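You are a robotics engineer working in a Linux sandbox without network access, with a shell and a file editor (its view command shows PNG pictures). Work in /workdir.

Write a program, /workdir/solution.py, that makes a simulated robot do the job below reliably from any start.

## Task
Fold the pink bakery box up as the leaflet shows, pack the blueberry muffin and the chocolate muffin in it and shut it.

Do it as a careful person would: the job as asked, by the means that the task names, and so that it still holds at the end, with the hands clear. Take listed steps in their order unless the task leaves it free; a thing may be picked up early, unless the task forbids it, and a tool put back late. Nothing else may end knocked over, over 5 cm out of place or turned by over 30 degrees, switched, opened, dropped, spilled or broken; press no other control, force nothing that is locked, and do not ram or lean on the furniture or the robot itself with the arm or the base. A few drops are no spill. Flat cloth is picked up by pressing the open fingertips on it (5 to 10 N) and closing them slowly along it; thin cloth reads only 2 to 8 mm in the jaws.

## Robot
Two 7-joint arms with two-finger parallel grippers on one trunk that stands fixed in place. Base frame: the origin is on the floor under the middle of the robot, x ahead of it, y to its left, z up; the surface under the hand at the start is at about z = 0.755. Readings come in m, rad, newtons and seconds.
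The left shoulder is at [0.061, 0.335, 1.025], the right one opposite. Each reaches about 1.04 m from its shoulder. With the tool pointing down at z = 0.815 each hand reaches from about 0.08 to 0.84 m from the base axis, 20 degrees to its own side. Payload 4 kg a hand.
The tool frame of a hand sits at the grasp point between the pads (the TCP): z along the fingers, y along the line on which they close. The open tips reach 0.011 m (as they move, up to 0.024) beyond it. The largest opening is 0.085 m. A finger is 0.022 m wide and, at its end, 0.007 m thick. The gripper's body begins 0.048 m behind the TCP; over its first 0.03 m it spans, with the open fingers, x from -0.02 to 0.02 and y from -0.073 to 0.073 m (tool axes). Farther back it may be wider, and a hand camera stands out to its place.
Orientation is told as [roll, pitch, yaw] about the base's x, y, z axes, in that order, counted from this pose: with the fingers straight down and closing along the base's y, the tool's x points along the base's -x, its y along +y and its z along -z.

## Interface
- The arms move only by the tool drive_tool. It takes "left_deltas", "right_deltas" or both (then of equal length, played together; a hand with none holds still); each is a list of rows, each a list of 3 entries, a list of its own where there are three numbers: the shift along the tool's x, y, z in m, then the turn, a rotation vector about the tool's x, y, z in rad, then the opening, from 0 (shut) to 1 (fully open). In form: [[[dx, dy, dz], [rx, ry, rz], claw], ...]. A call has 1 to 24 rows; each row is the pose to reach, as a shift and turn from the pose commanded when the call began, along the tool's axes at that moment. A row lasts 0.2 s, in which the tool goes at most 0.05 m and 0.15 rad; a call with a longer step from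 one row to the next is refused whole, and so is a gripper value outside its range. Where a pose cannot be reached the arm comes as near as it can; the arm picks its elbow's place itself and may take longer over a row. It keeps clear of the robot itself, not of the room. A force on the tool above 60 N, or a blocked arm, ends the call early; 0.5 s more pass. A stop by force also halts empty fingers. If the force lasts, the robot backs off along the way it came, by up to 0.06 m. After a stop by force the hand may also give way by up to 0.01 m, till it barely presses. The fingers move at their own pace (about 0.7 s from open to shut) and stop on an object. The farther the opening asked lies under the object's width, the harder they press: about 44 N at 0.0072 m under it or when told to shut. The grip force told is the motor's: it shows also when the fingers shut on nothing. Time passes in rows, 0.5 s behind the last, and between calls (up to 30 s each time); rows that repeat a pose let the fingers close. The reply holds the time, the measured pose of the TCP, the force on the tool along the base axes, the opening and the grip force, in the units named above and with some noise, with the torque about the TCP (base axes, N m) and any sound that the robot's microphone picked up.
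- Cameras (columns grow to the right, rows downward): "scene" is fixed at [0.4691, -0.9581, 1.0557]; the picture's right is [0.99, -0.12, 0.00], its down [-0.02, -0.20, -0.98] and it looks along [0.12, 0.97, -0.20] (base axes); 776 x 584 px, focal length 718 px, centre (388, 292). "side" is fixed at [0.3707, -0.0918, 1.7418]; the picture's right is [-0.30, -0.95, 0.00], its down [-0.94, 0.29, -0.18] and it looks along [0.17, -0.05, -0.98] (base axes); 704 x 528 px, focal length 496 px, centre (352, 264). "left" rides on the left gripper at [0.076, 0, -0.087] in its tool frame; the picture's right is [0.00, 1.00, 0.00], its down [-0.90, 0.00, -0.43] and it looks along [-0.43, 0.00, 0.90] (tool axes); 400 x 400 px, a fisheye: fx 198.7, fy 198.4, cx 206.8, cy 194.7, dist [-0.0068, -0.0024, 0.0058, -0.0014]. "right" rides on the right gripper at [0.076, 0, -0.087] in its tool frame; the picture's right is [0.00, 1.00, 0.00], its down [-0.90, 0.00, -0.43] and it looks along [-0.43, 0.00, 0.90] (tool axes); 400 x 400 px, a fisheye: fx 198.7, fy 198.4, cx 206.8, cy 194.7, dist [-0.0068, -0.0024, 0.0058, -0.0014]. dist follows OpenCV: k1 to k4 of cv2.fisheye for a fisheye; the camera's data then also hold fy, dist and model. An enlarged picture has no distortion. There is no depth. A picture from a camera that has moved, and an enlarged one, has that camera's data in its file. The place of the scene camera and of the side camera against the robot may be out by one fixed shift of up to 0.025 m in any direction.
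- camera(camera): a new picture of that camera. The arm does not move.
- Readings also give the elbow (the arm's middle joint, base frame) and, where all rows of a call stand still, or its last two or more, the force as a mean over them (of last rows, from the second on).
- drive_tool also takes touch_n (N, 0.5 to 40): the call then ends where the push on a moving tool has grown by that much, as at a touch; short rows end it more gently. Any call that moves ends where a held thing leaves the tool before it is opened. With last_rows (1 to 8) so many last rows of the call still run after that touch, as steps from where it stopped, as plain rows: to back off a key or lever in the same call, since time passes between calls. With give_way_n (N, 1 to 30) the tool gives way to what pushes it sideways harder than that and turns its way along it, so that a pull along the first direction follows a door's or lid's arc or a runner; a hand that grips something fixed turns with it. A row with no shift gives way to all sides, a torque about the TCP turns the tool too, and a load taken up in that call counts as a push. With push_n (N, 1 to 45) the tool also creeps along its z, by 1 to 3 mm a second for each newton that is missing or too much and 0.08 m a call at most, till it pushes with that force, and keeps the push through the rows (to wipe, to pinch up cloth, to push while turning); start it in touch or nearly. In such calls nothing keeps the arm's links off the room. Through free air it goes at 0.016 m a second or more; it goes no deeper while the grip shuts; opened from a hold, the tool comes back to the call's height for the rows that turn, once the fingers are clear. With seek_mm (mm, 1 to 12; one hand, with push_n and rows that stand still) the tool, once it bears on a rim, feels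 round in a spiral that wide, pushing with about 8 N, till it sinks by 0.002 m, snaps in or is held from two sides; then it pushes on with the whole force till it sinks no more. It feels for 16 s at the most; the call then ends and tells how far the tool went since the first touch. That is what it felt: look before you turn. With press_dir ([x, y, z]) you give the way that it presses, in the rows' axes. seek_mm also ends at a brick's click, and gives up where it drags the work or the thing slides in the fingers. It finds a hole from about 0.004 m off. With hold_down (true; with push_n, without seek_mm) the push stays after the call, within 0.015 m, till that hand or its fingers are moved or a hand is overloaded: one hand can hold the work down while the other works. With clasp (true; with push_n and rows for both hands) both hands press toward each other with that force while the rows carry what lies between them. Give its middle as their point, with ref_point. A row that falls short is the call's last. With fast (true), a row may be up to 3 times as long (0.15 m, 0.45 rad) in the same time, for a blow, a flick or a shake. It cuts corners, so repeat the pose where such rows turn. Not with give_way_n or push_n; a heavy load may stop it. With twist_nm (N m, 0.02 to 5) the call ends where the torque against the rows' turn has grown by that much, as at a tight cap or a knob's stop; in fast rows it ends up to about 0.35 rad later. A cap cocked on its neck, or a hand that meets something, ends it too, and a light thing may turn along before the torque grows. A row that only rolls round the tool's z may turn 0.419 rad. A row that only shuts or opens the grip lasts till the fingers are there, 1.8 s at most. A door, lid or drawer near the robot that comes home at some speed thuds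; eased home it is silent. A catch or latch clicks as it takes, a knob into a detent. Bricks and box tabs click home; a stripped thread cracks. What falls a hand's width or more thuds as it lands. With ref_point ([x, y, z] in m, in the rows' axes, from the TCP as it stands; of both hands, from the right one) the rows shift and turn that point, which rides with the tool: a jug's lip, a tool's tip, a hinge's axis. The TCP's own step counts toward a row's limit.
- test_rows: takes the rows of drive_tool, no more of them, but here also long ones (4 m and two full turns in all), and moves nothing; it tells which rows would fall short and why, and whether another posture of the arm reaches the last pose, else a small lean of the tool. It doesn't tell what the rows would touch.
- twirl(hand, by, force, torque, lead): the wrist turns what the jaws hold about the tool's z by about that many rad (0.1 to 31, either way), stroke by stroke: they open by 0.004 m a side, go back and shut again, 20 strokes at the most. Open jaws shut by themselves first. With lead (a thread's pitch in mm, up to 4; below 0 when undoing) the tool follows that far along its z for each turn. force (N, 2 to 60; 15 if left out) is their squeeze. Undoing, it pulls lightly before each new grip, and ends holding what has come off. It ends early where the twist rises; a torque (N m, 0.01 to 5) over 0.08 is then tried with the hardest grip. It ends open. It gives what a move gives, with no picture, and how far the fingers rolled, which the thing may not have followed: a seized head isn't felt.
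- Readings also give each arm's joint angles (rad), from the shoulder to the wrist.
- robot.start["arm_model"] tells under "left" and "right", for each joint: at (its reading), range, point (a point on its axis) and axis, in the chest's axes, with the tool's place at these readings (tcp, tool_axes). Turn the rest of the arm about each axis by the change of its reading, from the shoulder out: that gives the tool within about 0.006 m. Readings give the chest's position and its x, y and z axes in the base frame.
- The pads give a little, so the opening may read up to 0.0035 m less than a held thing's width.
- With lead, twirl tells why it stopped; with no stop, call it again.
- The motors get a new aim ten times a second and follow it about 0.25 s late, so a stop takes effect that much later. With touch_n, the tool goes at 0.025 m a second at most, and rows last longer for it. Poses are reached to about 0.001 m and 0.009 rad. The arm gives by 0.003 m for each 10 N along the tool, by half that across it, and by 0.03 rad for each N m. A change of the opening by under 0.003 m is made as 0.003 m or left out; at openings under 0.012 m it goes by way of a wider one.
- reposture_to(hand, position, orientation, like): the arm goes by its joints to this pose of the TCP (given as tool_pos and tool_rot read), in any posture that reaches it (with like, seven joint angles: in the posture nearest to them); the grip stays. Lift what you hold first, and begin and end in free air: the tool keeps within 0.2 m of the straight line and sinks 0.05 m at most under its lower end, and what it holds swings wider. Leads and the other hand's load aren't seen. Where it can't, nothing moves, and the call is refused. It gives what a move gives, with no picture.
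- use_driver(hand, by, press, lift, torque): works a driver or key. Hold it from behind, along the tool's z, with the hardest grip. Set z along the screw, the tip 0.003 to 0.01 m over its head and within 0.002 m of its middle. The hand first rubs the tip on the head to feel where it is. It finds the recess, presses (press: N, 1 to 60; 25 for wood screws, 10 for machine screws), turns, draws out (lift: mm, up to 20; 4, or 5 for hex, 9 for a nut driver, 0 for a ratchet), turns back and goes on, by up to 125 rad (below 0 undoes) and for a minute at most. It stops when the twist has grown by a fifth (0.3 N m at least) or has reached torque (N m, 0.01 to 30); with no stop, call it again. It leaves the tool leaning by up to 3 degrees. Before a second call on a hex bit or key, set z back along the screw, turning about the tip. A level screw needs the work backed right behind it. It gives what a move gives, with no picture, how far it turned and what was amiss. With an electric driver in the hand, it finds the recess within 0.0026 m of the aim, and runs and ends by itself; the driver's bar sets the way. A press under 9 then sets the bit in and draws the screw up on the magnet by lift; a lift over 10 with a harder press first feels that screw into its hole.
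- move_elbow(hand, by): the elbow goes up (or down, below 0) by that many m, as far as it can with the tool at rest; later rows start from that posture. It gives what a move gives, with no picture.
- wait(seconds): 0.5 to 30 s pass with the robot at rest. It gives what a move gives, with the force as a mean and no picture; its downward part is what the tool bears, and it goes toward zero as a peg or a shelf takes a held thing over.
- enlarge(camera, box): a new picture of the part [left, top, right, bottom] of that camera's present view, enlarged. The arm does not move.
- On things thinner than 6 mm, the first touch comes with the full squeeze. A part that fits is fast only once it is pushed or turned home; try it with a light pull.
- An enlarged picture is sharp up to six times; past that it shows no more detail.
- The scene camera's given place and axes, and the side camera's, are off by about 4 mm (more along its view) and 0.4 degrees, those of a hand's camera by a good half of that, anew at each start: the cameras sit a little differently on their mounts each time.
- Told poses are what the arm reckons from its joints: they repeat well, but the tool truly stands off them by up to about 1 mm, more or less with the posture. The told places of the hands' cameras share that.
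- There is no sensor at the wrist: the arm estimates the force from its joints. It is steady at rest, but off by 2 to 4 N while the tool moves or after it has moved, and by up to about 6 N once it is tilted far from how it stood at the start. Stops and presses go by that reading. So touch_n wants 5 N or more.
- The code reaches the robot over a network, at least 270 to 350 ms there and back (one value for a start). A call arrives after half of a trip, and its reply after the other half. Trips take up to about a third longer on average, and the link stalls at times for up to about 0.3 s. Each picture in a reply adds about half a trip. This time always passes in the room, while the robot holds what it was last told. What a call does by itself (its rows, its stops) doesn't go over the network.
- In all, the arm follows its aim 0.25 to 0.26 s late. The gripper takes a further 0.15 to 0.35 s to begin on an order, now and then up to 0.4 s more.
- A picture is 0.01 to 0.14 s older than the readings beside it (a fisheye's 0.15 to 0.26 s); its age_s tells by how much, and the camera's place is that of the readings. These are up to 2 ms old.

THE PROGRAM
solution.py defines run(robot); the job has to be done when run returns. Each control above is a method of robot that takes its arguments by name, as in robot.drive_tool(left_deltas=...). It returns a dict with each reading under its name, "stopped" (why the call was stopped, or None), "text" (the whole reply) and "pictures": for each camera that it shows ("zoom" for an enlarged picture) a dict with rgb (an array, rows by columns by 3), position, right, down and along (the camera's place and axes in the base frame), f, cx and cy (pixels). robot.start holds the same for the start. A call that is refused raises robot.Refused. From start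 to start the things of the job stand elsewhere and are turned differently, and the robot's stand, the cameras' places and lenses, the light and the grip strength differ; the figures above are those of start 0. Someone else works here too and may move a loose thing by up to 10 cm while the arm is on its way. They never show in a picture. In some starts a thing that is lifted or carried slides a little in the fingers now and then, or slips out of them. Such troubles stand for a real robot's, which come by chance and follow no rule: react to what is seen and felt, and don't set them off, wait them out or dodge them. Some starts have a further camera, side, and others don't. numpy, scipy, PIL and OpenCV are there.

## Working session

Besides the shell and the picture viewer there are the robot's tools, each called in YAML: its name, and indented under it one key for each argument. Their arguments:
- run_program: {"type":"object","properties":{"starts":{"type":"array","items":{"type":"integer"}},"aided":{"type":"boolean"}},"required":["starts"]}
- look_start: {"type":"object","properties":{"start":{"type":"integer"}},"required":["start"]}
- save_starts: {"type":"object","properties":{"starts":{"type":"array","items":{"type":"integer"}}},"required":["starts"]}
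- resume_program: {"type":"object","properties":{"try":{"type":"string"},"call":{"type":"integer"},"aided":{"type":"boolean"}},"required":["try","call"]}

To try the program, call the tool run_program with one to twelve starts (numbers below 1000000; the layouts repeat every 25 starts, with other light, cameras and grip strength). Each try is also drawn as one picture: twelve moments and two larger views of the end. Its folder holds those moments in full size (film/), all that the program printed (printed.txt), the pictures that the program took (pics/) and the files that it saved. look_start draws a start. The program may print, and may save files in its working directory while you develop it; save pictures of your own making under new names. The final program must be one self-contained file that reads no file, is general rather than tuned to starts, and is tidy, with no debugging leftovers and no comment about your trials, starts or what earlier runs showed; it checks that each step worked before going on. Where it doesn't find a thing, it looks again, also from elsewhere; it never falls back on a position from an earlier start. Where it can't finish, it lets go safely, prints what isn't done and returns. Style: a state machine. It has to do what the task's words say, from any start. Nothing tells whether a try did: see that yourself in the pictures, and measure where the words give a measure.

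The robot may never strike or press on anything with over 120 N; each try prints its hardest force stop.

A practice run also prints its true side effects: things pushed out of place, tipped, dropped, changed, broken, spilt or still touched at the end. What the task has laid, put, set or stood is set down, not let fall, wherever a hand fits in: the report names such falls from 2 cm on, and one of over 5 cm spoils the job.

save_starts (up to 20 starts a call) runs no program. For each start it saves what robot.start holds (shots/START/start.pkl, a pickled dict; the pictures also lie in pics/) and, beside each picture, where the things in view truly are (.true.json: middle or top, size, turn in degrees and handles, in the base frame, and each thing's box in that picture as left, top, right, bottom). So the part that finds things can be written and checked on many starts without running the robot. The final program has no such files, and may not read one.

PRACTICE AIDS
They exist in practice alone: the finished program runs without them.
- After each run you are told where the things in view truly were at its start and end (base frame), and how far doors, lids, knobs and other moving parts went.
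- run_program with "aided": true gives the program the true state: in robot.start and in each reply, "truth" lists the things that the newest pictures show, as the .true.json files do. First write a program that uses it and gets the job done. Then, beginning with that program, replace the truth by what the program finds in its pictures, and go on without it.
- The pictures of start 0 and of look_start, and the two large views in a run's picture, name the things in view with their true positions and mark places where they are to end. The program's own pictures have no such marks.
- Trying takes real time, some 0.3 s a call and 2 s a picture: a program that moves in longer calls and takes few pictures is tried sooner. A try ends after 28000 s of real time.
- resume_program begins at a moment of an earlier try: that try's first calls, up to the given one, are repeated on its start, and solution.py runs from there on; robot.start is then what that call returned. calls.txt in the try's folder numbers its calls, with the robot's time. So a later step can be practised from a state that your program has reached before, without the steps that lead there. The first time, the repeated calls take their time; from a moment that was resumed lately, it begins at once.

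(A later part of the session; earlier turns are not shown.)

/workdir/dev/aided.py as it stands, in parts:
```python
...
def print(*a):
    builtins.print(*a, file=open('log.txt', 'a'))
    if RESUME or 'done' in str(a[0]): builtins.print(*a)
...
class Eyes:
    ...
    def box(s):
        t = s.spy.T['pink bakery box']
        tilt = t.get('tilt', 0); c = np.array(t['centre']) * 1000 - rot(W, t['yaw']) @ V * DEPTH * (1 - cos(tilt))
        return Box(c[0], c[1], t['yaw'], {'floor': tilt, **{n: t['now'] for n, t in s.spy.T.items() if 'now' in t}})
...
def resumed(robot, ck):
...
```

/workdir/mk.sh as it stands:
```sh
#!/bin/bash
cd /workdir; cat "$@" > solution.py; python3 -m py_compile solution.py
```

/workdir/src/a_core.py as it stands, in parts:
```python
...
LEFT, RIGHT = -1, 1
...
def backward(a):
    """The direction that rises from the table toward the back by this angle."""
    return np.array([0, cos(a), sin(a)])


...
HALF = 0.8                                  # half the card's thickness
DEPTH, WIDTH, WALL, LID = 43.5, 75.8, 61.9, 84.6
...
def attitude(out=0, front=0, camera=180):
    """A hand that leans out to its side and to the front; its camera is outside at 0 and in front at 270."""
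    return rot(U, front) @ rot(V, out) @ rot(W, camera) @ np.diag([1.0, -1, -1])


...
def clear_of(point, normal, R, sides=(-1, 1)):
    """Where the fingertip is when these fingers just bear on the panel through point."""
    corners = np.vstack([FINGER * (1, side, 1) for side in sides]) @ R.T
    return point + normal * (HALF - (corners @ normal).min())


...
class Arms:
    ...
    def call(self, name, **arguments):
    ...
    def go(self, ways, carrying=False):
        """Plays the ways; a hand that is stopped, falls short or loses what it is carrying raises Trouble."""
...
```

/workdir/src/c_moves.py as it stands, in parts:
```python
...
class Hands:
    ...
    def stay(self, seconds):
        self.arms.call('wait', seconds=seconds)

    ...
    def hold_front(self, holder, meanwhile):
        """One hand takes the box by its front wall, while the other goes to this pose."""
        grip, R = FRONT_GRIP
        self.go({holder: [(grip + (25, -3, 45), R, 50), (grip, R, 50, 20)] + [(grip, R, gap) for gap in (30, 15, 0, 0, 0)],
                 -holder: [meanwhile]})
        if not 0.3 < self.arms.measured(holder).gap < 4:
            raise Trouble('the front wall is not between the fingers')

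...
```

View /workdir/pics/m.png

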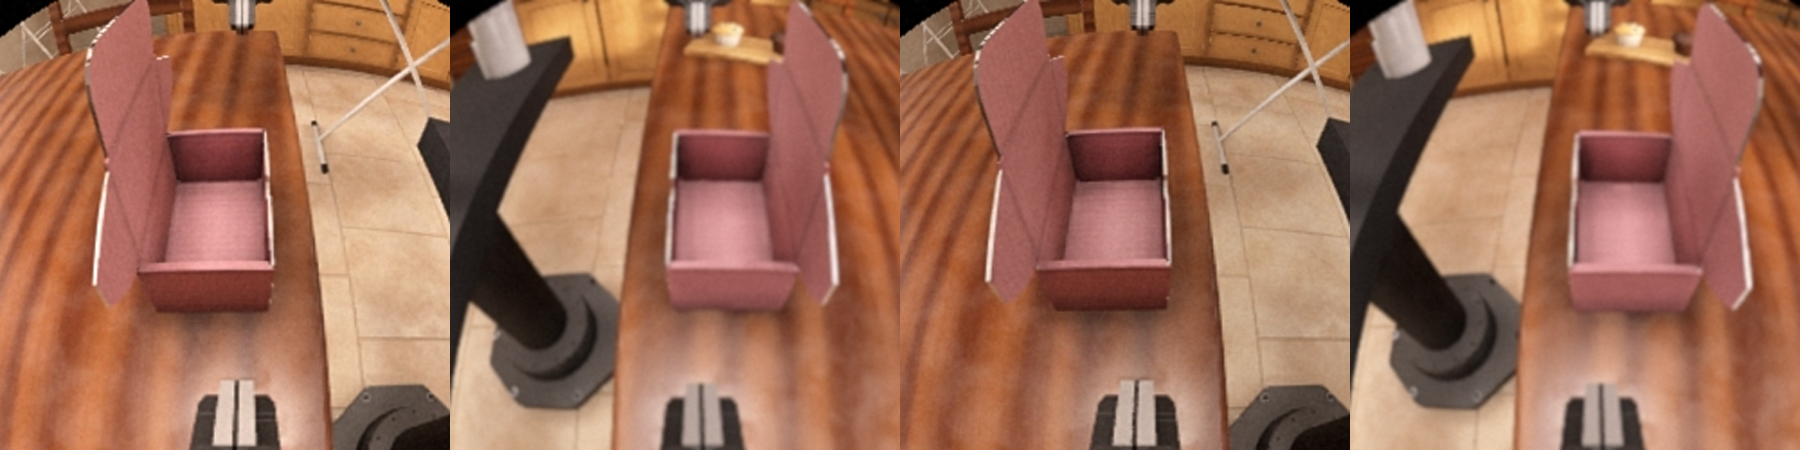

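```bash
cd /workdir && grep fold_ears runs/048_start*/log.txt | cut -c1-140; cat > dev/x3.py <<'EOF'
def run(robot):
    j, report = resumed(robot, ('048_start48', 68)); H = j.hands; A = j.arms; N = 'bac lid fro lbe rbe'
    R = attitude(25, 0, 270)
    def on_wall(a):
        return clear_of((35, DEPTH, HALF) + 52 * backward(a), backward(a + 90), R), R, 0, 8
    def rep(t):
        report(t, N); A.call('camera', camera='right'); b = j.eyes.box(); print('      ', b.folds['back'], b.folds['lid'])
    rep('start')
    H.hold_front(LEFT, ((55, 5, 100), R))
    H.go({RIGHT: [((38, 15, 55), R, 0, 25), on_wall(85)]})
    for a, t in ((60, 2), (50, 2), (50, 5), (40, 3), (30, 3)):
        H.go({RIGHT: [on_wall(x) for x in np.linspace(75, a, 4)]}); H.stay(t); rep(('held', a, t))
        H.go({RIGHT: [on_wall((a + 85) / 2), on_wall(85)]}); rep('free'); H.stay(8); rep('later')
    H.stay(30); rep('later')
EOF
./mk.sh src/a_core.py src/b_eyes.py src/c_moves.py src/d_job.py dev/aided.py dev/x3.py
```

```text
runs/048_start25/log.txt:[57] t=156 fold_ears -1 [ 473. -288.  -89.] [0. 0.] fro=80 bac=77 lfe=91 lbe=90
runs/048_start25/log.txt:[69] t=195 fold_ears 1 [ 473. -288.  -89.] [0. 0.] bac=78 rfe=92 rbe=88
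runs/048_start27/log.txt:[70] t=179 fold_ears -1 [ 468. -257.  -92.] [-1.  1.] fro=79 bac=77 lfe=90 lbe=89
runs/048_start27/log.txt:[82] t=218 fold_ears 1 [ 468. -257.  -91.] [0. 0.] bac=78 rfe=92 rbe=89
runs/048_start32/log.txt:[59] t=173 fold_ears -1 [ 573. -209.  -93.] [-1.1  0.9] fro=78 bac=77 lfe=91 lbe=89
runs/048_start32/log.txt:[71] t=212 fold_ears 1 [ 574. -210.  -93.] [0.9 1.1] rfe=92 rbe=89
runs/048_start35/log.txt:[58] t=173 fold_ears -1 [ 421. -187.  -89.] [0. 0.] fro=80 bac=79 lfe=90 lbe=90
runs/048_start35/log.txt:[70] t=216 fold_ears 1 [ 420. -187.  -89.] [-0. -1.] bac=75 rfe=90 rbe=88
runs/048_start39/log.txt:[64] t=184 fold_ears -1 [ 418. -194.  -92.] [ 0. -1.] fro=80 bac=80 lfe=92 lbe=90
runs/048_start39/log.txt:[76] t=226 fold_ears 1 [ 418. -194.  -92.] [0. 0.] bac=77 rfe=91 rbe=89
runs/048_start43/log.txt:[71] t=191 fold_ears -1 [ 418. -188.  -88.] [0. 0.] fro=81 bac=78 lfe=92 lbe=89
runs/048_start43/log.txt:[83] t=231 fold_ears 1 [ 418. -188.  -88.] [0. 0.] bac=76 rfe=91 rbe=88
runs/048_start47/log.txt:[58] t=163 fold_ears -1 [ 419. -188.  -89.] [0. 0.] fro=79 bac=78 lfe=91 lbe=90
runs/048_start47/log.txt:[70] t=204 fold_ears 1 [ 419. -188.  -89.] [0. 0.] fro=81 bac=75 rfe=90 rbe=90
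runs/048_start48/log.txt:[56] t=158 fold_ears -1 [ 473. -188.  -90.] [2. 1.] fro=79 bac=78 lfe=90 lbe=87
runs/048_start48/log.txt:[68] t=199 fold_ears 1 [ 473. -188.  -90.] [0. 0.] bac=76 rfe=90 rbe=90
```

resume_program:
  try: "048_start48"
  call: 68
  aided: true

```text
start 48: the program ran to its end; ended at 342 s after 57 calls; force stops 0; side effects: muffin box front is still touched; picture: runs/049_start48/film.png
truly, at the start (base frame, m): pink bakery box middle [0.493, -0.063, 0.756], turned -52.0 degrees; blueberry muffin middle [0.498, 0.259, 0.787], turned 73.0 degrees; pink bakery box inside top [0.496, -0.06, 0.757], turned -52.0 degrees; chocolate muffin middle [0.594, 0.23, 0.787], turned 113.0 degrees; pink bakery box right front ear middle [0.493, -0.18, 0.756], turned to -0.0 degrees (shut 90.0, open 0.0); pink bakery box right outer wall middle [0.559, -0.147, 0.756], turned to -0.0 degrees (shut 90.0, open 0.0); pink bakery box right wall top middle [0.58, -0.173, 0.756], turned to -0.0 degrees (shut 90.0, open 0.0); pink bakery box right inner wall middle [0.6, -0.199, 0.756], turned to -0.0 degrees (shut 90.0, open 0.0); pink bakery box front wall middle [0.435, -0.108, 0.756], turned to 0.0 degrees (shut 90.0, open 0.0); pink bakery box right back ear middle [0.607, -0.09, 0.756], turned to 0.0 degrees (shut 90.0, open 0.0); muffin board middle [0.546, 0.244, 0.761], turned -107.0 degrees; pink bakery box back wall middle [0.552, -0.017, 0.756], turned to -0.0 degrees (shut 90.0, open 0.0); pink bakery box left front ear middle [0.379, -0.035, 0.756], turned to -0.0 degrees (shut 90.0, open 0.0); pink bakery box right lid wing middle [0.665, -0.043, 0.756], turned to 0.0 degrees (shut 90.0, open 0.0); pink bakery box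 left outer wall middle [0.427, 0.022, 0.756], turned to -0.0 degrees (shut 90.0, open 0.0); pink bakery box lid middle [0.61, 0.029, 0.756], turned to -0.0 degrees (shut 90.0, open 0.0)
truly, at the end (base frame, m): pink bakery box middle [0.472, -0.187, 0.756], turned -90.0 degrees; blueberry muffin middle [0.498, 0.259, 0.787], turned 73.0 degrees; pink bakery box inside top [0.476, -0.187, 0.757], turned -90.0 degrees; chocolate muffin middle [0.594, 0.23, 0.787], turned 113.0 degrees; pink bakery box front wall middle [0.428, -0.187, 0.787], turned to 90.0 degrees (shut 90.0, open 0.0); pink bakery box left front ear middle [0.447, -0.114, 0.785], turned to 89.6 degrees (shut 90.0, open 0.0); pink bakery box right back ear middle [0.523, -0.261, 0.79], turned to 90.0 degrees (shut 90.0, open 0.0); pink bakery box back wall middle [0.538, -0.187, 0.777], turned to 43.2 degrees (shut 90.0, open 0.0); pink bakery box right front ear middle [0.447, -0.261, 0.785], turned to 89.5 degrees (shut 90.0, open 0.0); pink bakery box right lid wing middle [0.589, -0.278, 0.829], turned to 1.3 degrees (shut 90.0, open 0.0); pink bakery box lid middle [0.59, -0.188, 0.829], turned to 3.4 degrees (shut 90.0, open 0.0); pink bakery box left outer wall middle [0.472, -0.08, 0.756], turned to 0.0 degrees (shut 90.0, open 0.0); pink bakery box right outer wall middle [0.471, -0.294, 0.756], turned to 0.0 degrees (shut 90.0, open 0.0); pink bakery box left back ear middle [0.524, -0.113, 0.79], turned to 87.1 degrees (shut 90.0, open 0.0); pink bakery box right wall top middle [0.471, -0.327, 0.756], turned to 0.0 degrees (shut 90.0, open 0.0); pink bakery box left wall top middle [0.472, -0.047, 0.756], turned to 0.0 degrees (shut 90.0, open 0.0)
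truly, parts that move: pink bakery box right front ear turns from 90 (shut) to 0 (open) degrees: -0 at the start, -26.6 to 153.1 on the way, 89.5 at the end; pink bakery box right outer wall turns from 90 (shut) to 0 (open) degrees: -0 at the start, -0 to 0.5 on the way, 0 at the end; pink bakery box right wall top turns from 90 (shut) to 0 (open) degrees: -0 at the start, -0 to -0 on the way, 0 at the end; pink bakery box right inner wall turns from 90 (shut) to 0 (open) degrees: -0 at the start, -0 to -0 on the way, 0 at the end; pink bakery box front wall turns from 90 (shut) to 0 (open) degrees: 0 at the start, 0 to 148.9 on the way, 90 at the end; pink bakery box right back ear turns from 90 (shut) to 0 (open) degrees: 0 at the start, -20.4 to 154.1 on the way, 90 at the end; pink bakery box back wall turns from 90 (shut) to 0 (open) degrees: -0 at the start, -0 to 146.8 on the way, 43.2 at the end; pink bakery box left front ear turns from 90 (shut) to 0 (open) degrees: -0 at the start, -26.6 to 153.8 on the way, 89.6 at the end
[69] start [0. 0.] -90.0 lbe=87 rbe=90 F [ 0.3 -0.4 -0.6] [ 3.1 -1.7  0.2] gap 0.0 0.0
       76.5 3.5
[75] ('held', 60, 2) [-1. -1.] -90.0 bac=60 fro=90 lbe=87 lid=4 rbe=90 F [-0.7  0.   0.5] [ 2.3 -1.3  1.3] gap 2.0 0.0
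       59.8 3.5
[78] free [-1. -1.] -90.0 bac=63 fro=90 lbe=87 lid=4 rbe=90 F [-0.9  0.3  0.4] [ 3.7 -1.1  1.2] gap 2.0 0.0
       62.8 3.5
[81] later [-1. -1.] -90.0 bac=63 fro=90 lbe=87 lid=4 rbe=90 F [-0.8  0.   0.3] [ 3.8 -1.1  1.1] gap 2.0 0.0
       62.9 3.5
[85] ('held', 50, 2) [-1. -1.] -90.0 bac=50 fro=90 lbe=87 lid=4 rbe=90 F [-0.7 -0.1  0.4] [ 1.4 -0.7  0.3] gap 2.0 0.0
       49.9 3.5
[88] free [-1. -1.] -90.0 bac=63 fro=90 lbe=87 lid=4 rbe=90 F [-0.9  0.1  0.4] [ 2.4 -0.8  0.7] gap 2.0 0.0
       62.8 3.5
[91] later [-1. -1.] -90.0 bac=63 fro=90 lbe=87 lid=4 rbe=90 F [-0.9  0.2  0.1] [ 2.4 -1.   0.6] gap 2.0 0.0
       62.9 3.5
[95] ('held', 50, 5) [-1. -1.] -90.0 bac=50 fro=90 lbe=87 lid=4 rbe=90 F [-0.8  0.   0.3] [ 2.1 -1.1  0.9] gap 2.0 0.0
       50.0 3.5
[98] free [-1. -1.] -90.0 bac=63 fro=90 lbe=87 lid=4 rbe=90 F [-0.8 -0.1  0.4] [ 3.1 -0.9  1.2] gap 2.0 0.0
       62.8 3.5
[101] later [-1. -1.] -90.0 bac=63 fro=90 lbe=87 lid=4 rbe=90 F [-0.9  0.2  0.7] [ 3.1 -0.7  1.3] gap 2.0 0.0
       62.9 3.5
[105] ('held', 40, 3) [-1. -1.] -90.0 bac=40 fro=90 lbe=87 lid=4 rbe=90 F [-0.5  0.   0.2] [ 2.3 -1.1  0.5] gap 2.0 0.0
       39.9 3.5
[108] free [-1. -1.] -90.0 bac=55 fro=90 lbe=87 lid=4 rbe=90 F [-0.6  0.   0.4] [ 4.9 -0.1  1.2] gap 2.0 0.0
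       54.8 3.5
[111] later [-1. -1.] -90.0 bac=55 fro=90 lbe=87 lid=4 rbe=90 F [-0.7  0.1  0. ] [4.7 0.1 1.3] gap 2.0 0.0
       54.9 3.5
[115] ('held', 30, 3) [-1. -1.] -90.0 bac=30 fro=90 lbe=87 lid=3 rbe=90 F [-0.7  0.2 -0.2] [ 2.5 -0.6  1.9] gap 2.0 0.0
       30.5 3.4
[118] free [-1. -1.] -90.0 bac=43 fro=90 lbe=87 lid=3 rbe=90 F [-0.5  0.4 -0.3] [ 3.4 -0.7  0.5] gap 2.0 0.0
       43.0 3.4
[121] later [-1. -1.] -90.0 bac=43 fro=90 lbe=87 lid=3 rbe=90 F [-0.8  0.2 -0.3] [ 3.4 -0.6  0.7] gap 2.0 0.0
       43.1 3.4
[124] later [-1. -1.] -90.0 bac=43 fro=90 lbe=87 lid=3 rbe=90 F [-0.5  0.2 -0.5] [ 3.6 -0.6  0.6] gap 2.0 0.0
       43.2 3.4
```

```bash
cd /workdir; cat mk.sh; wc -l src/*.py dev/*.py; cat src/a_core.py
```

```text
#!/bin/bash
cd /workdir; cat "$@" > solution.py; python3 -m py_compile solution.py
   235 src/a_core.py
   234 src/b_eyes.py
   393 src/c_moves.py
   170 src/d_job.py
    82 dev/aided.py
   144 dev/core.py
    12 dev/des.py
    23 dev/des2.py
    17 dev/dj.py
    43 dev/dry.py
    73 dev/dry2.py
    15 dev/e1.py
    16 dev/e10.py
    41 dev/e11.py
    22 dev/e12.py
    19 dev/e13.py
    68 dev/e14.py
    36 dev/e15.py
    37 dev/e16.py
    29 dev/e2.py
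    15 dev/e3.py
    65 dev/e4.py
    11 dev/e5.py
    43 dev/e6.py
    57 dev/e7.py
    16 dev/e8.py
    19 dev/e9.py
    48 dev/harness.py
    14 dev/jt.py
    83 dev/lib0.py
    15 dev/lib1.py
   130 dev/model.py
    14 dev/ov.py
    44 dev/sw2.py
    25 dev/swiv.py
    27 dev/v0.py
    11 dev/v1.py
    14 dev/x1.py
    14 dev/x2.py
    14 dev/x3.py
  2388 total
"""Folds the pink bakery box, packs the two muffins in it and shuts it.

Lengths are in mm and angles in degrees. The box's own axes are u (to its right), v (to its back) and
w (up), from the middle of its floor. A hand's poses are written for the right hand and mirrored for the
left one, so u always grows toward that hand's own side.
"""
import re
from collections import Counter, namedtuple

import cv2
import numpy as np
from scipy.spatial.transform import Rotation

TABLE = 755.0
LEFT, RIGHT = -1, 1
NAME = {LEFT: 'left', RIGHT: 'right'}
OPEN = 85.3
U, V, W = np.eye(3)
Pose = namedtuple('Pose', 'p R gap step', defaults=[45.0])


class Trouble(Exception):
    """A step did not go as planned."""


# ---------------------------------------------------------------- geometry

def sin(a):
    return np.sin(np.radians(a))


def cos(a):
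    return np.cos(np.radians(a))


def rot(axis, degrees):
    return Rotation.from_rotvec(np.radians(degrees) * np.asarray(axis, float)).as_matrix()


def turn(A, B):
    return Rotation.from_matrix(A.T @ B).as_rotvec()


def backward(a):
    """The direction that rises from the table toward the back by this angle."""
    return np.array([0, cos(a), sin(a)])


def outward(a):
    """The direction that rises from the table toward the side by this angle."""
    return np.array([cos(a), 0, sin(a)])


def arc(u, v, radius, first, last, count):
    return [(u + radius * cos(a), v + radius * sin(a)) for a in np.linspace(first, last, count)]


HALF = 0.8                                  # half the card's thickness
DEPTH, WIDTH, WALL, LID = 43.5, 75.8, 61.9, 84.6
Panel = namedtuple('Panel', 'parent crease axis outline')


def blank():
    """The flat blank: each panel's parent, a point and the direction of its crease, and its outline."""
    def whole(half):
        return half + [(-u, v) for u, v in half[::-1]]
    ear = [(73.5, 45.7), (108.5, 45.7), (112.7, 50), (112.7, 88), (88, 103.2), (73.5, 104.2)]
    wing = [(67.6, 107.5), (76, 108.7), (85, 111.7), (94, 116.7), (103, 123.7), (112, 132.7),
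            (121.5, 143.5), (121.5, 166.5), (67.6, 185.5)]
    panels = {
        'floor': Panel(None, (0, DEPTH), -U, whole([(WIDTH, -DEPTH), (WIDTH, DEPTH)])),
        'front': Panel('floor', (0, -DEPTH), -U, whole(arc(0, -105, 10.5, 75, 0, 4) + [(73.5, -105), (73.5, -DEPTH)])),
        'back': Panel('floor', (0, DEPTH), U, whole([(73.5, DEPTH), (73.5, 105.4)])),
        'lid': Panel('back', (0, 105.4), U, whole([(67.6, 105.4), (67.6, 190)])),
        'tuck': Panel('lid', (0, 190), U, whole([(63.5, 190)] + arc(43.5, 226, 20, 0, 90, 5)))}
    for side, name in NAME.items():
        for part, parent, outline in (
                (' front ear', 'front', [(u, -v) for u, v in ear[::-1]]),
                (' back ear', 'back', ear),
                (' wing', 'lid', wing),
                (' outer', 'floor', [(WIDTH, -44.5), (137.7, -44.5), (137.7, 44.5), (WIDTH, 44.5)]),
                (' top', name + ' outer', [(137.7, -41.5), (142.6, -41.3), (142.6, 41.3), (137.7, 41.5)]),
                (' inner', name + ' top', [(142.6, -41.3), (203.2, -38.4), (203.2, 38.4), (142.6, 41.3)])):
            panels[name + part] = Panel(parent, (side * outline[0][0], 0), -side * V,
                                        [(side * u, v) for u, v in outline[::side]])
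    return panels


PANELS = blank()


class Box:
    """Where the box stands on the table, and how far each of its creases is folded."""

    def __init__(self, x, y, yaw, folds=None):
        self.x, self.y, self.yaw = x, y, yaw
        self.c, self.R = np.array([x, y, TABLE]), rot(W, yaw)
        self.folds = {**dict.fromkeys(PANELS, 0.0), **(folds or {})}

    def point(self, uvw):
        return self.c + np.asarray(uvw, float) @ self.R.T

    def local(self, xyz):
        return (xyz - self.c) @ self.R

    def pose(self, hand, tip, R, gap=0, step=45.0):
        """The hand's pose with its fingertips at tip; step is the most that it goes in one row."""
        mirror = np.diag([hand, 1, 1])
        R = self.R @ mirror @ R @ np.diag([1, hand, 1])
        return Pose(self.point(mirror @ tip) - tip_length(gap) * R[:, 2], R, gap, step)

    def frames(self):
        """For each panel the turn and shift that take its points from the flat blank into the room."""
        frames = {None: (self.R, self.c + HALF * W)}
        for name, panel in PANELS.items():
            R, shift = frames[panel.parent]
            fold, crease = rot(panel.axis, self.folds[name]), np.array([*panel.crease, 0])
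            frames[name] = R @ fold, shift + R @ (crease - fold @ crease)
        return frames


def tip_length(gap):
    """How far the fingertips reach beyond the grasp point at this opening."""
    return np.sqrt(57.5 ** 2 - (gap / 2 - 5.7) ** 2) - 33.6


def attitude(out=0, front=0, camera=180):
    """A hand that leans out to its side and to the front; its camera is outside at 0 and in front at 270."""
    return rot(U, front) @ rot(V, out) @ rot(W, camera) @ np.diag([1.0, -1, -1])


FINGER = np.array([(side * x, y, z) for x, y, z in ((11, 0, 0), (11, 7, 0), (7.5, 13.5, -6)) for side in (-1, 1)])


def clear_of(point, normal, R, sides=(-1, 1)):
    """Where the fingertip is when these fingers just bear on the panel through point."""
    corners = np.vstack([FINGER * (1, side, 1) for side in sides]) @ R.T
    return point + normal * (HALF - (corners @ normal).min())


# ---------------------------------------------------------------- the arms

def blend(A, B, share, hand):
    """An attitude between A and B, rolling the way round that the wrist allows."""
    def split(R):
        axis = np.cross(-W, R[:, 2])
        size = np.linalg.norm(axis)
        tilt = axis * np.degrees(np.arctan2(size, -R[2, 2])) / max(size, 1e-9)
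        x = rot(-tilt, 1) @ R[:, 0]
        low = 180 - 35 * hand
        return np.r_[tilt, (np.degrees(np.arctan2(x[1], x[0])) + low) % 360 - low]
    mix = split(A) + share * (split(B) - split(A))
    return rot(mix[:3], 1) @ attitude(camera=mix[3])


class Arms:
    """Drives both hands through lists of poses and keeps the newest readings."""

    def __init__(self, robot):
        self.robot, self.reply, self.clicks = robot, robot.start, 0
        self.aim = {hand: self.measured(hand) for hand in NAME}

    def read(self, hand, what):
        return np.array(self.reply[NAME[hand] + '_' + what])

    def measured(self, hand):
        R = Rotation.from_euler('xyz', self.read(hand, 'tool_rot')).as_matrix() @ attitude()
        return Pose(1000 * self.read(hand, 'tool_pos'), R, min(OPEN, 1000 * float(self.read(hand, 'width'))))

    def call(self, name, **arguments):
        try:
            reply = getattr(self.robot, name)(**arguments)
        except self.robot.Refused as refusal:
            raise Trouble(str(refusal))
        self.reply = {**self.reply, **reply}
        self.clicks += bool(re.search('heard:.*click', reply['text']))
        return reply

    def reposture(self, hand, pose, joints):
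        angles = Rotation.from_matrix(pose.R @ attitude().T).as_euler('xyz')
        stopped = self.call('reposture_to', hand=NAME[hand], position=(pose.p / 1000).tolist(),
                            orientation=angles.tolist(), like=joints)['stopped']
        self.aim[hand] = self.measured(hand) if stopped else pose._replace(gap=self.aim[hand].gap)

    def rows(self, ways):
        """Cuts the ways into rows, so that both hands reach their n-th poses together."""
        rows = {hand: [] for hand in ways}
        here = {hand: self.aim[hand] for hand in ways}
        for i in range(max(map(len, ways.values()))):
            goal = {hand: way[min(i, len(way) - 1)] for hand, way in ways.items()}
            count = 1
            for hand, b in goal.items():
                a = here[hand]
                turns = [blend(a.R, b.R, f, hand) for f in np.linspace(0, 1, 9)]
                angle = 8 * max(np.linalg.norm(turn(P, Q)) for P, Q in zip(turns, turns[1:]))
                count = max(count, np.linalg.norm(b.p - a.p) / b.step, angle / 0.14, abs(b.gap - a.gap) / 25)
            count = int(np.ceil(count))
            for hand, b in goal.items():
                a = here[hand]
                rows[hand] += [Pose(a.p + f * (b.p - a.p), blend(a.R, b.R, f, hand), a.gap + f * (b.gap - a.gap))
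                               for f in np.arange(1, count + 1) / count]
            here = goal
        return rows

    def go(self, ways, carrying=False):
        """Plays the ways; a hand that is stopped, falls short or loses what it is carrying raises Trouble."""
        rows = self.rows({hand: way if isinstance(way, list) else [way] for hand, way in ways.items()})
        while any(rows.values()):
            deltas = {}
            for hand, way in rows.items():
                a = self.aim[hand]
                deltas[NAME[hand] + '_deltas'] = [
                    [(a.R.T @ (b.p - a.p) / 1000).tolist(), turn(a.R, b.R).tolist(), float(np.clip(b.gap / OPEN, 0, 1))]
                    for b in way[:24]]
            reply = self.call('drive_tool', **deltas)
            row = re.search(r'stopped in row (\d+)', reply['text'])
            done = int(row.group(1)) if row else 24
            reached = {hand: way[:done][-1] for hand, way in rows.items()}
            for hand, pose in reached.items():
                here = self.measured(hand)
                short = NAME[hand] + ' hand out of reach' in reply['text'] and np.linalg.norm(here.p - pose.p) > 2
                self.aim[hand] = here._replace(gap=pose.gap) if reply['stopped'] or short else pose
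            if reply['stopped'] and (carrying or 'left the tool' not in reply['stopped']):
                raise Trouble(reply['stopped'])
            if reply['stopped']:
                rows = self.rows({hand: way[done - 1:] if done < len(way) else way[-1:] for hand, way in rows.items()})
            elif any(np.linalg.norm(self.aim[hand].p - pose.p) > 12 for hand, pose in reached.items()):
                raise Trouble('a hand fell short')
            else:
                rows = {hand: way[24:] for hand, way in rows.items()}

    def grip(self, hand, gap):
        """Moves only the fingers, waits for them and tells the opening that they reach."""
        self.go({hand: [self.aim[hand]._replace(gap=gap)] * 4})
        return self.measured(hand).gap
```

```bash
cd /workdir; cat src/b_eyes.py
```

```text
# ---------------------------------------------------------------- the pictures

def sample(image, pixels):
    flat = np.ascontiguousarray(pixels.reshape(-1, pixels.shape[-2], 2), np.float32)
    return cv2.remap(image, flat, None, cv2.INTER_LINEAR).reshape(pixels.shape[:-1] + image.shape[2:])


def unit(vectors):
    return vectors / (np.linalg.norm(vectors, axis=-1, keepdims=True) + 1e-9)


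def table_grid(xs, ys, height=0):
    return np.stack(np.broadcast_arrays(xs[:, None], ys[None, :], TABLE + height), -1)


class View:
    """One picture of a hand's camera. Its colour has three channels: light, pinkness and warmth."""

    def __init__(self, picture, hand, pose):
        self.hand, self.origin = hand, 1000 * np.array(picture['position'])
        self.axes = np.array([picture[axis] for axis in ('right', 'down', 'along')])
        self.focal, self.centre = np.array([picture['f'], picture['fy']]), np.array([picture['cx'], picture['cy']])
        self.lens, self.mount = np.r_[picture['dist'][::-1], 1], np.zeros(6)
        logs = np.log(cv2.GaussianBlur(picture['rgb'].astype(np.float32), (0, 0), 0.7) + 12)
        self.colour = logs @ np.float32([[0.3, 1, 1], [0.5, -2.5, 0], [0.2, 1.5, -1]])
        weighed = self.colour * np.float32([1, 1.5, 0.7])
        self.slopes = [cv2.Sobel(weighed, cv2.CV_32F, *order, scale=1 / 8) for order in ((1, 0), (0, 1))]
        free = np.zeros(logs.shape[:2], np.uint8)
        cv2.circle(free, (len(free) // 2,) * 2, 205, 1, -1)
        half, tip = pose.gap / 2, tip_length(pose.gap)
        for side in (-1, 1):
            for outline in (((half - 2, tip + 2), (half + 16, tip + 2), (half + 36, tip - 48), (half - 2, tip - 44)),
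                            ((half - 2, tip - 40), (half + 36, tip - 44), (75, -80), (0, -80), (0, -44))):
                corners = np.array([(x * (13 if z > tip - 20 else 20), side * y, z) for y, z in outline for x in (-1, 1)])
                cv2.fillConvexPoly(free, cv2.convexHull(np.int32(self.project(pose.p + corners @ pose.R.T))), 0)
        self.free = cv2.erode(free, np.ones((5, 5)), borderValue=0).astype(np.float32)

    def eye(self):
        return self.origin + self.mount[:3] @ self.axes

    def project(self, points):
        rays = (points - self.eye()) @ self.axes.T
        rays = rays + np.cross(rays, np.radians(self.mount[3:]))
        radius = np.hypot(rays[..., 0], rays[..., 1]) + 1e-9
        angle = np.arctan2(radius, rays[..., 2])
        scale = angle * np.polyval(self.lens, np.minimum(angle, 1.3) ** 2) / radius
        return self.centre + self.focal * rays[..., :2] * scale[..., None]

    def at(self, points):
        """The colour at these points of the room, and whether each is in free view."""
        pixels = self.project(points)
        return sample(self.colour, pixels), sample(self.free, pixels) > 0.99

    def contrast(self, pixels, normals):
        """How sharply the colour changes across these pixels."""
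        across = sum(sample(slope, pixels) * normals[..., i:i + 1] for i, slope in enumerate(self.slopes))
        return np.linalg.norm(across, axis=-1)

    def nearest_edges(self, pixels, normals, reach, favour=None):
        """For each pixel, how far along its normal the likeliest edge lies, and how clear that edge is."""
        steps = np.arange(-reach - 1, reach + 1.1, 0.5)
        line = pixels[:, None] + steps[:, None] * normals[:, None]
        strength = self.contrast(line, normals[:, None]) * sample(self.free, line)
        before, middle, after = strength[:, :-2], strength[:, 1:-1], strength[:, 2:]
        merit = np.tanh(middle / 0.12) * (middle >= before) * (middle > after)
        if favour:
            merit = merit * favour(line[:, 1:-1])
        pick = np.arange(len(pixels)), np.argmax(merit * np.exp(-0.5 * (steps[1:-1] / reach) ** 2), 1)
        shift = 0.25 * (after - before)[pick] / ((2 * middle - before - after)[pick] + 1e-6)
        return steps[1:-1][pick[1]] + np.clip(shift, -0.3, 0.3), merit[pick]


def rim_points():
    """Points along all edges of the flat blank, their outward normals, their panels and whether they lie on a crease."""
    found = []
    for index, (name, panel) in enumerate(PANELS.items()):
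        outline = np.array(panel.outline, float)
        for a, b in zip(outline, np.roll(outline, -1, 0)):
            count, normal = max(1, round(np.linalg.norm(b - a) / 5)), unit(np.array([b[1] - a[1], a[0] - b[0]]))
            for point in a + (b - a) * (np.arange(count)[:, None] + 0.5) / count:
                beyond = [other for other, each in PANELS.items() if other != name
                          and cv2.pointPolygonTest(np.float32(each.outline), tuple(point + 0.4 * normal), False) > 0]
                if panel.parent not in beyond:
                    found.append((*point, 0, *normal, 0, index, list(PANELS).index(beyond[0]) if beyond else 0))
    found = np.array(found)
    return found[:, :3], found[:, 3:6], found[:, 6].astype(int), found[:, 7].astype(int)


def panel_map():
    """Which panel lies at each half millimetre of the flat blank, counted from 1."""
    image = np.zeros((1024, 1024), np.uint8)
    for index, panel in enumerate(PANELS.values()):
        cv2.fillPoly(image, [np.int32(np.round(2 * np.array(panel.outline) + 512))], index + 1)
    return image


RIM, RIM_NORMAL, RIM_PANEL, RIM_CHILD = rim_points()
PANEL_MAP = panel_map()


def stacked_frames(box):
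    frames = box.frames()
    return tuple(np.array([frames[name][i] for name in PANELS]) for i in (0, 1))


def card_ahead(frames, eye, points):
    """For each point, how far along the ray from the eye the first card lies (inf where there is none)."""
    R, shift = frames
    start, rays = np.einsum('pi,pij->pj', eye - shift, R), unit(points - eye) @ R
    distance = -start[:, 2:] / np.where(np.abs(rays[..., 2]) < 1e-6, 1e-6, rays[..., 2])
    cell = np.clip(2 * (start[:, None, :2] + distance[..., None] * rays[..., :2]) + 512.5, 0, 1023).astype(int)
    hit = (PANEL_MAP[cell[..., 1], cell[..., 0]] == np.arange(1, len(R) + 1)[:, None]) & (distance > 0)
    return np.where(hit, distance, np.inf).min(0)


class Edges:
    """The edges of a box that a view should show."""

    def __init__(self, box, view):
        self.view = view
        frames, eye = stacked_frames(box), view.eye()
        R, shift = frames[0][RIM_PANEL], frames[1][RIM_PANEL]
        points = np.einsum('nij,nj->ni', R, RIM) + shift
        rays, along = unit(points - eye), np.einsum('nij,nj->ni', R, np.cross(W, RIM_NORMAL))
        facing = -np.sum(rays * R[..., 2], 1)
        aside = np.cross(rays, along) * np.sign(facing)[:, None]
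        distance, bend = np.linalg.norm(points - eye, axis=1), np.abs(list(box.folds.values()))[RIM_CHILD]
        pixels = view.project(points)
        shown = ((RIM_CHILD == 0) | (bend > 40)) & (sample(view.free, pixels) > 0.99)
        shown &= (card_ahead(frames, eye, points) > distance - 3) & (np.linalg.norm(aside, axis=1) > 0.25)
        shown &= (pixels > 3).all(1) & (pixels < len(view.free) - 4).all(1)
        self.index = np.flatnonzero(shown)
        points, aside, distance, self.pixels = points[shown], unit(aside[shown]), distance[shown], pixels[shown]
        self.flat = RIM[shown] + HALF * np.outer(np.sign(facing[shown]), W)
        tangent = view.project(points + along[shown]) - self.pixels
        self.normals = unit(tangent[:, ::-1] * (1, -1))
        self.normals *= np.sign(np.sum(self.normals * (view.project(points + aside) - self.pixels), 1))[:, None]
        sides = [np.isfinite(card_ahead(frames, eye, points + aside * distance[:, None] * way)) for way in (-0.012, 0.012)]
        self.outline = sides[0].astype(int) - sides[1]
        behind = card_ahead(frames, eye, points + aside * distance[:, None] * 0.012)
        self.seam = (RIM_CHILD[shown] == 0) & (np.abs(behind - distance) < 5)

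    def place(self, frames):
        R, shift = (each[RIM_PANEL[self.index]] for each in frames)
        return self.view.project(np.einsum('nij,nj->ni', R, self.flat) + shift)

    def favour(self, line):
        """An edge of the box's outline is pinker on its inner side."""
        out = 2 * (self.normals * self.outline[:, None])[:, None]
        drop = (sample(self.view.colour, line - out) - sample(self.view.colour, line + out))[..., 1]
        return np.where(self.outline[:, None], np.clip(drop / 0.1, 0, 1), 0.5 * ~self.seam[:, None])


def refine(boxes, views, loose=(), reaches=(6, 4, 3, 2, 2), mounts=None):
    """Moves each box until its edges lie on those of its views; loose creases may turn, and so may camera mounts."""
    size = 3 + len(loose)
    first = np.concatenate([[box.x, box.y, box.yaw] + [box.folds[name] for name in loose] for box in boxes]
                           + [np.zeros(6) for _ in mounts or ()])
    spread = np.array(([30, 30, 15] + [8] * len(loose)) * len(boxes) + [2.5, 2.5, 3.5, 0.25, 0.25, 0.25] * len(mounts or ()))

    def unpack(values):
        for i, hand in enumerate(mounts or ()):
            mounts[hand][:] = values[size * len(boxes) + 6 * i:][:6]
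        return [Box(*part[:3], {**box.folds, **dict(zip(loose, part[3:]))})
                for box, part in zip(boxes, values[:size * len(boxes)].reshape(-1, size))]
    values = first.copy()
    for reach in reaches:
        edges = [[Edges(box, view) for view in group] for box, group in zip(unpack(values), views)]

        def across(values):
            frames = [stacked_frames(box) for box in unpack(values)]
            return np.concatenate([np.sum(each.place(frame) * each.normals, 1)
                                   for frame, group in zip(frames, edges) for each in group])
        error, clear = np.hstack([each.view.nearest_edges(each.place(stacked_frames(box)), each.normals, reach, each.favour)
                                  for box, group in zip(unpack(values), edges) for each in group])
        here = across(values)
        slope = np.column_stack([(across(values + nudge) - here) / 0.05 for nudge in 0.05 * np.eye(len(values))])
        step = np.zeros(len(values))
        for scale in np.geomspace(reach, max(0.5, reach / 4), 5):
            weight = clear ** 2 / (1 + ((error - slope @ step) / scale) ** 2) ** 2
            step = np.linalg.solve(slope.T * weight @ slope + np.diag(spread ** -2.0),
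                                   slope.T * weight @ error + (first - values) / spread ** 2)
        values = values + step
    return unpack(values)


def agreement(box, views):
    """The share of the box's expected outline that the views show."""
    found = []
    for view in views:
        edges = Edges(box, view)
        error, clear = view.nearest_edges(edges.place(stacked_frames(box)), edges.normals, 2, edges.favour)
        found += list(((np.abs(error) < 1.5) & (clear > 0.25))[edges.outline != 0])
    return np.sum(found) / max(len(found), 60)


def find_blank(views):
    """Searches the whole table for the flat blank."""
    xs, ys = np.arange(100, 1100, 5.0), np.arange(-700, 500, 5.0)
    colours, free = map(np.array, zip(*(view.at(table_grid(xs, ys)) for view in views)))
    pink = np.sum(np.clip(colours[..., 1], -0.1, 0.4) * free, 0) / np.maximum(free.sum(0), 1)
    pink = np.float32(np.where(free.any(0), pink, 0.12))
    best = (-np.inf,)
    for yaw in range(-180, 180, 3):
        offsets = table_grid(np.arange(-54, 55) * 5.0, np.arange(-54, 55) * 5.0) @ rot(W, yaw)
        inside = np.float32(sample(PANEL_MAP, 2 * offsets[..., :2] + 512) > 0)
        shape = inside - cv2.blur(inside, (7, 7))
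        _, score, _, (column, row) = cv2.minMaxLoc(cv2.filter2D(pink, -1, shape))
        best = max(best, (score, xs[row], ys[column], yaw))
    return Box(*best[1:])


def find_table_edge(views, box):
    """The table's near edge, as the x where it crosses y = 0 and its slope dx/dy."""
    xs, ys = np.arange(box.x - 330, box.x), np.arange(-500, 200, 10.0)
    grid = table_grid(xs, ys)
    covered = cv2.dilate(sample(PANEL_MAP, 2 * box.local(grid)[..., :2] + 512), np.ones((15, 3))) > 0
    steps = 0
    for view in views:
        colour, free = view.at(grid)
        red = (0.6 * colour[..., 2] + 0.4 * colour[..., 1]).astype(np.float32)
        wide = cv2.filter2D(red, -1, np.float32([-1] * 14 + [0] + [1] * 14)[:, None] / 14)
        narrow = cv2.filter2D(red, -1, np.float32([-1] * 3 + [0] + [1] * 3)[:, None] / 3)
        usable = cv2.erode(np.uint8(free & ~covered), np.ones((29, 1)), borderValue=0)
        steps = steps + usable * np.sqrt(np.clip(wide, 0, 0.3) * np.clip(narrow, 0, 0.3))
    scores = []
    for slope in np.arange(-0.15, 0.15, 0.004):
        rows = np.arange(len(xs))[:, None] + slope * ys
        sums = sample(np.float32(steps), np.stack(np.broadcast_arrays(np.arange(len(ys)), rows), -1)).mean(1)
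        scores.append((sums.max(), xs[sums.argmax()], slope))
    score, x, slope = max(scores)
    return (x, slope) if score > 0.025 else None
```

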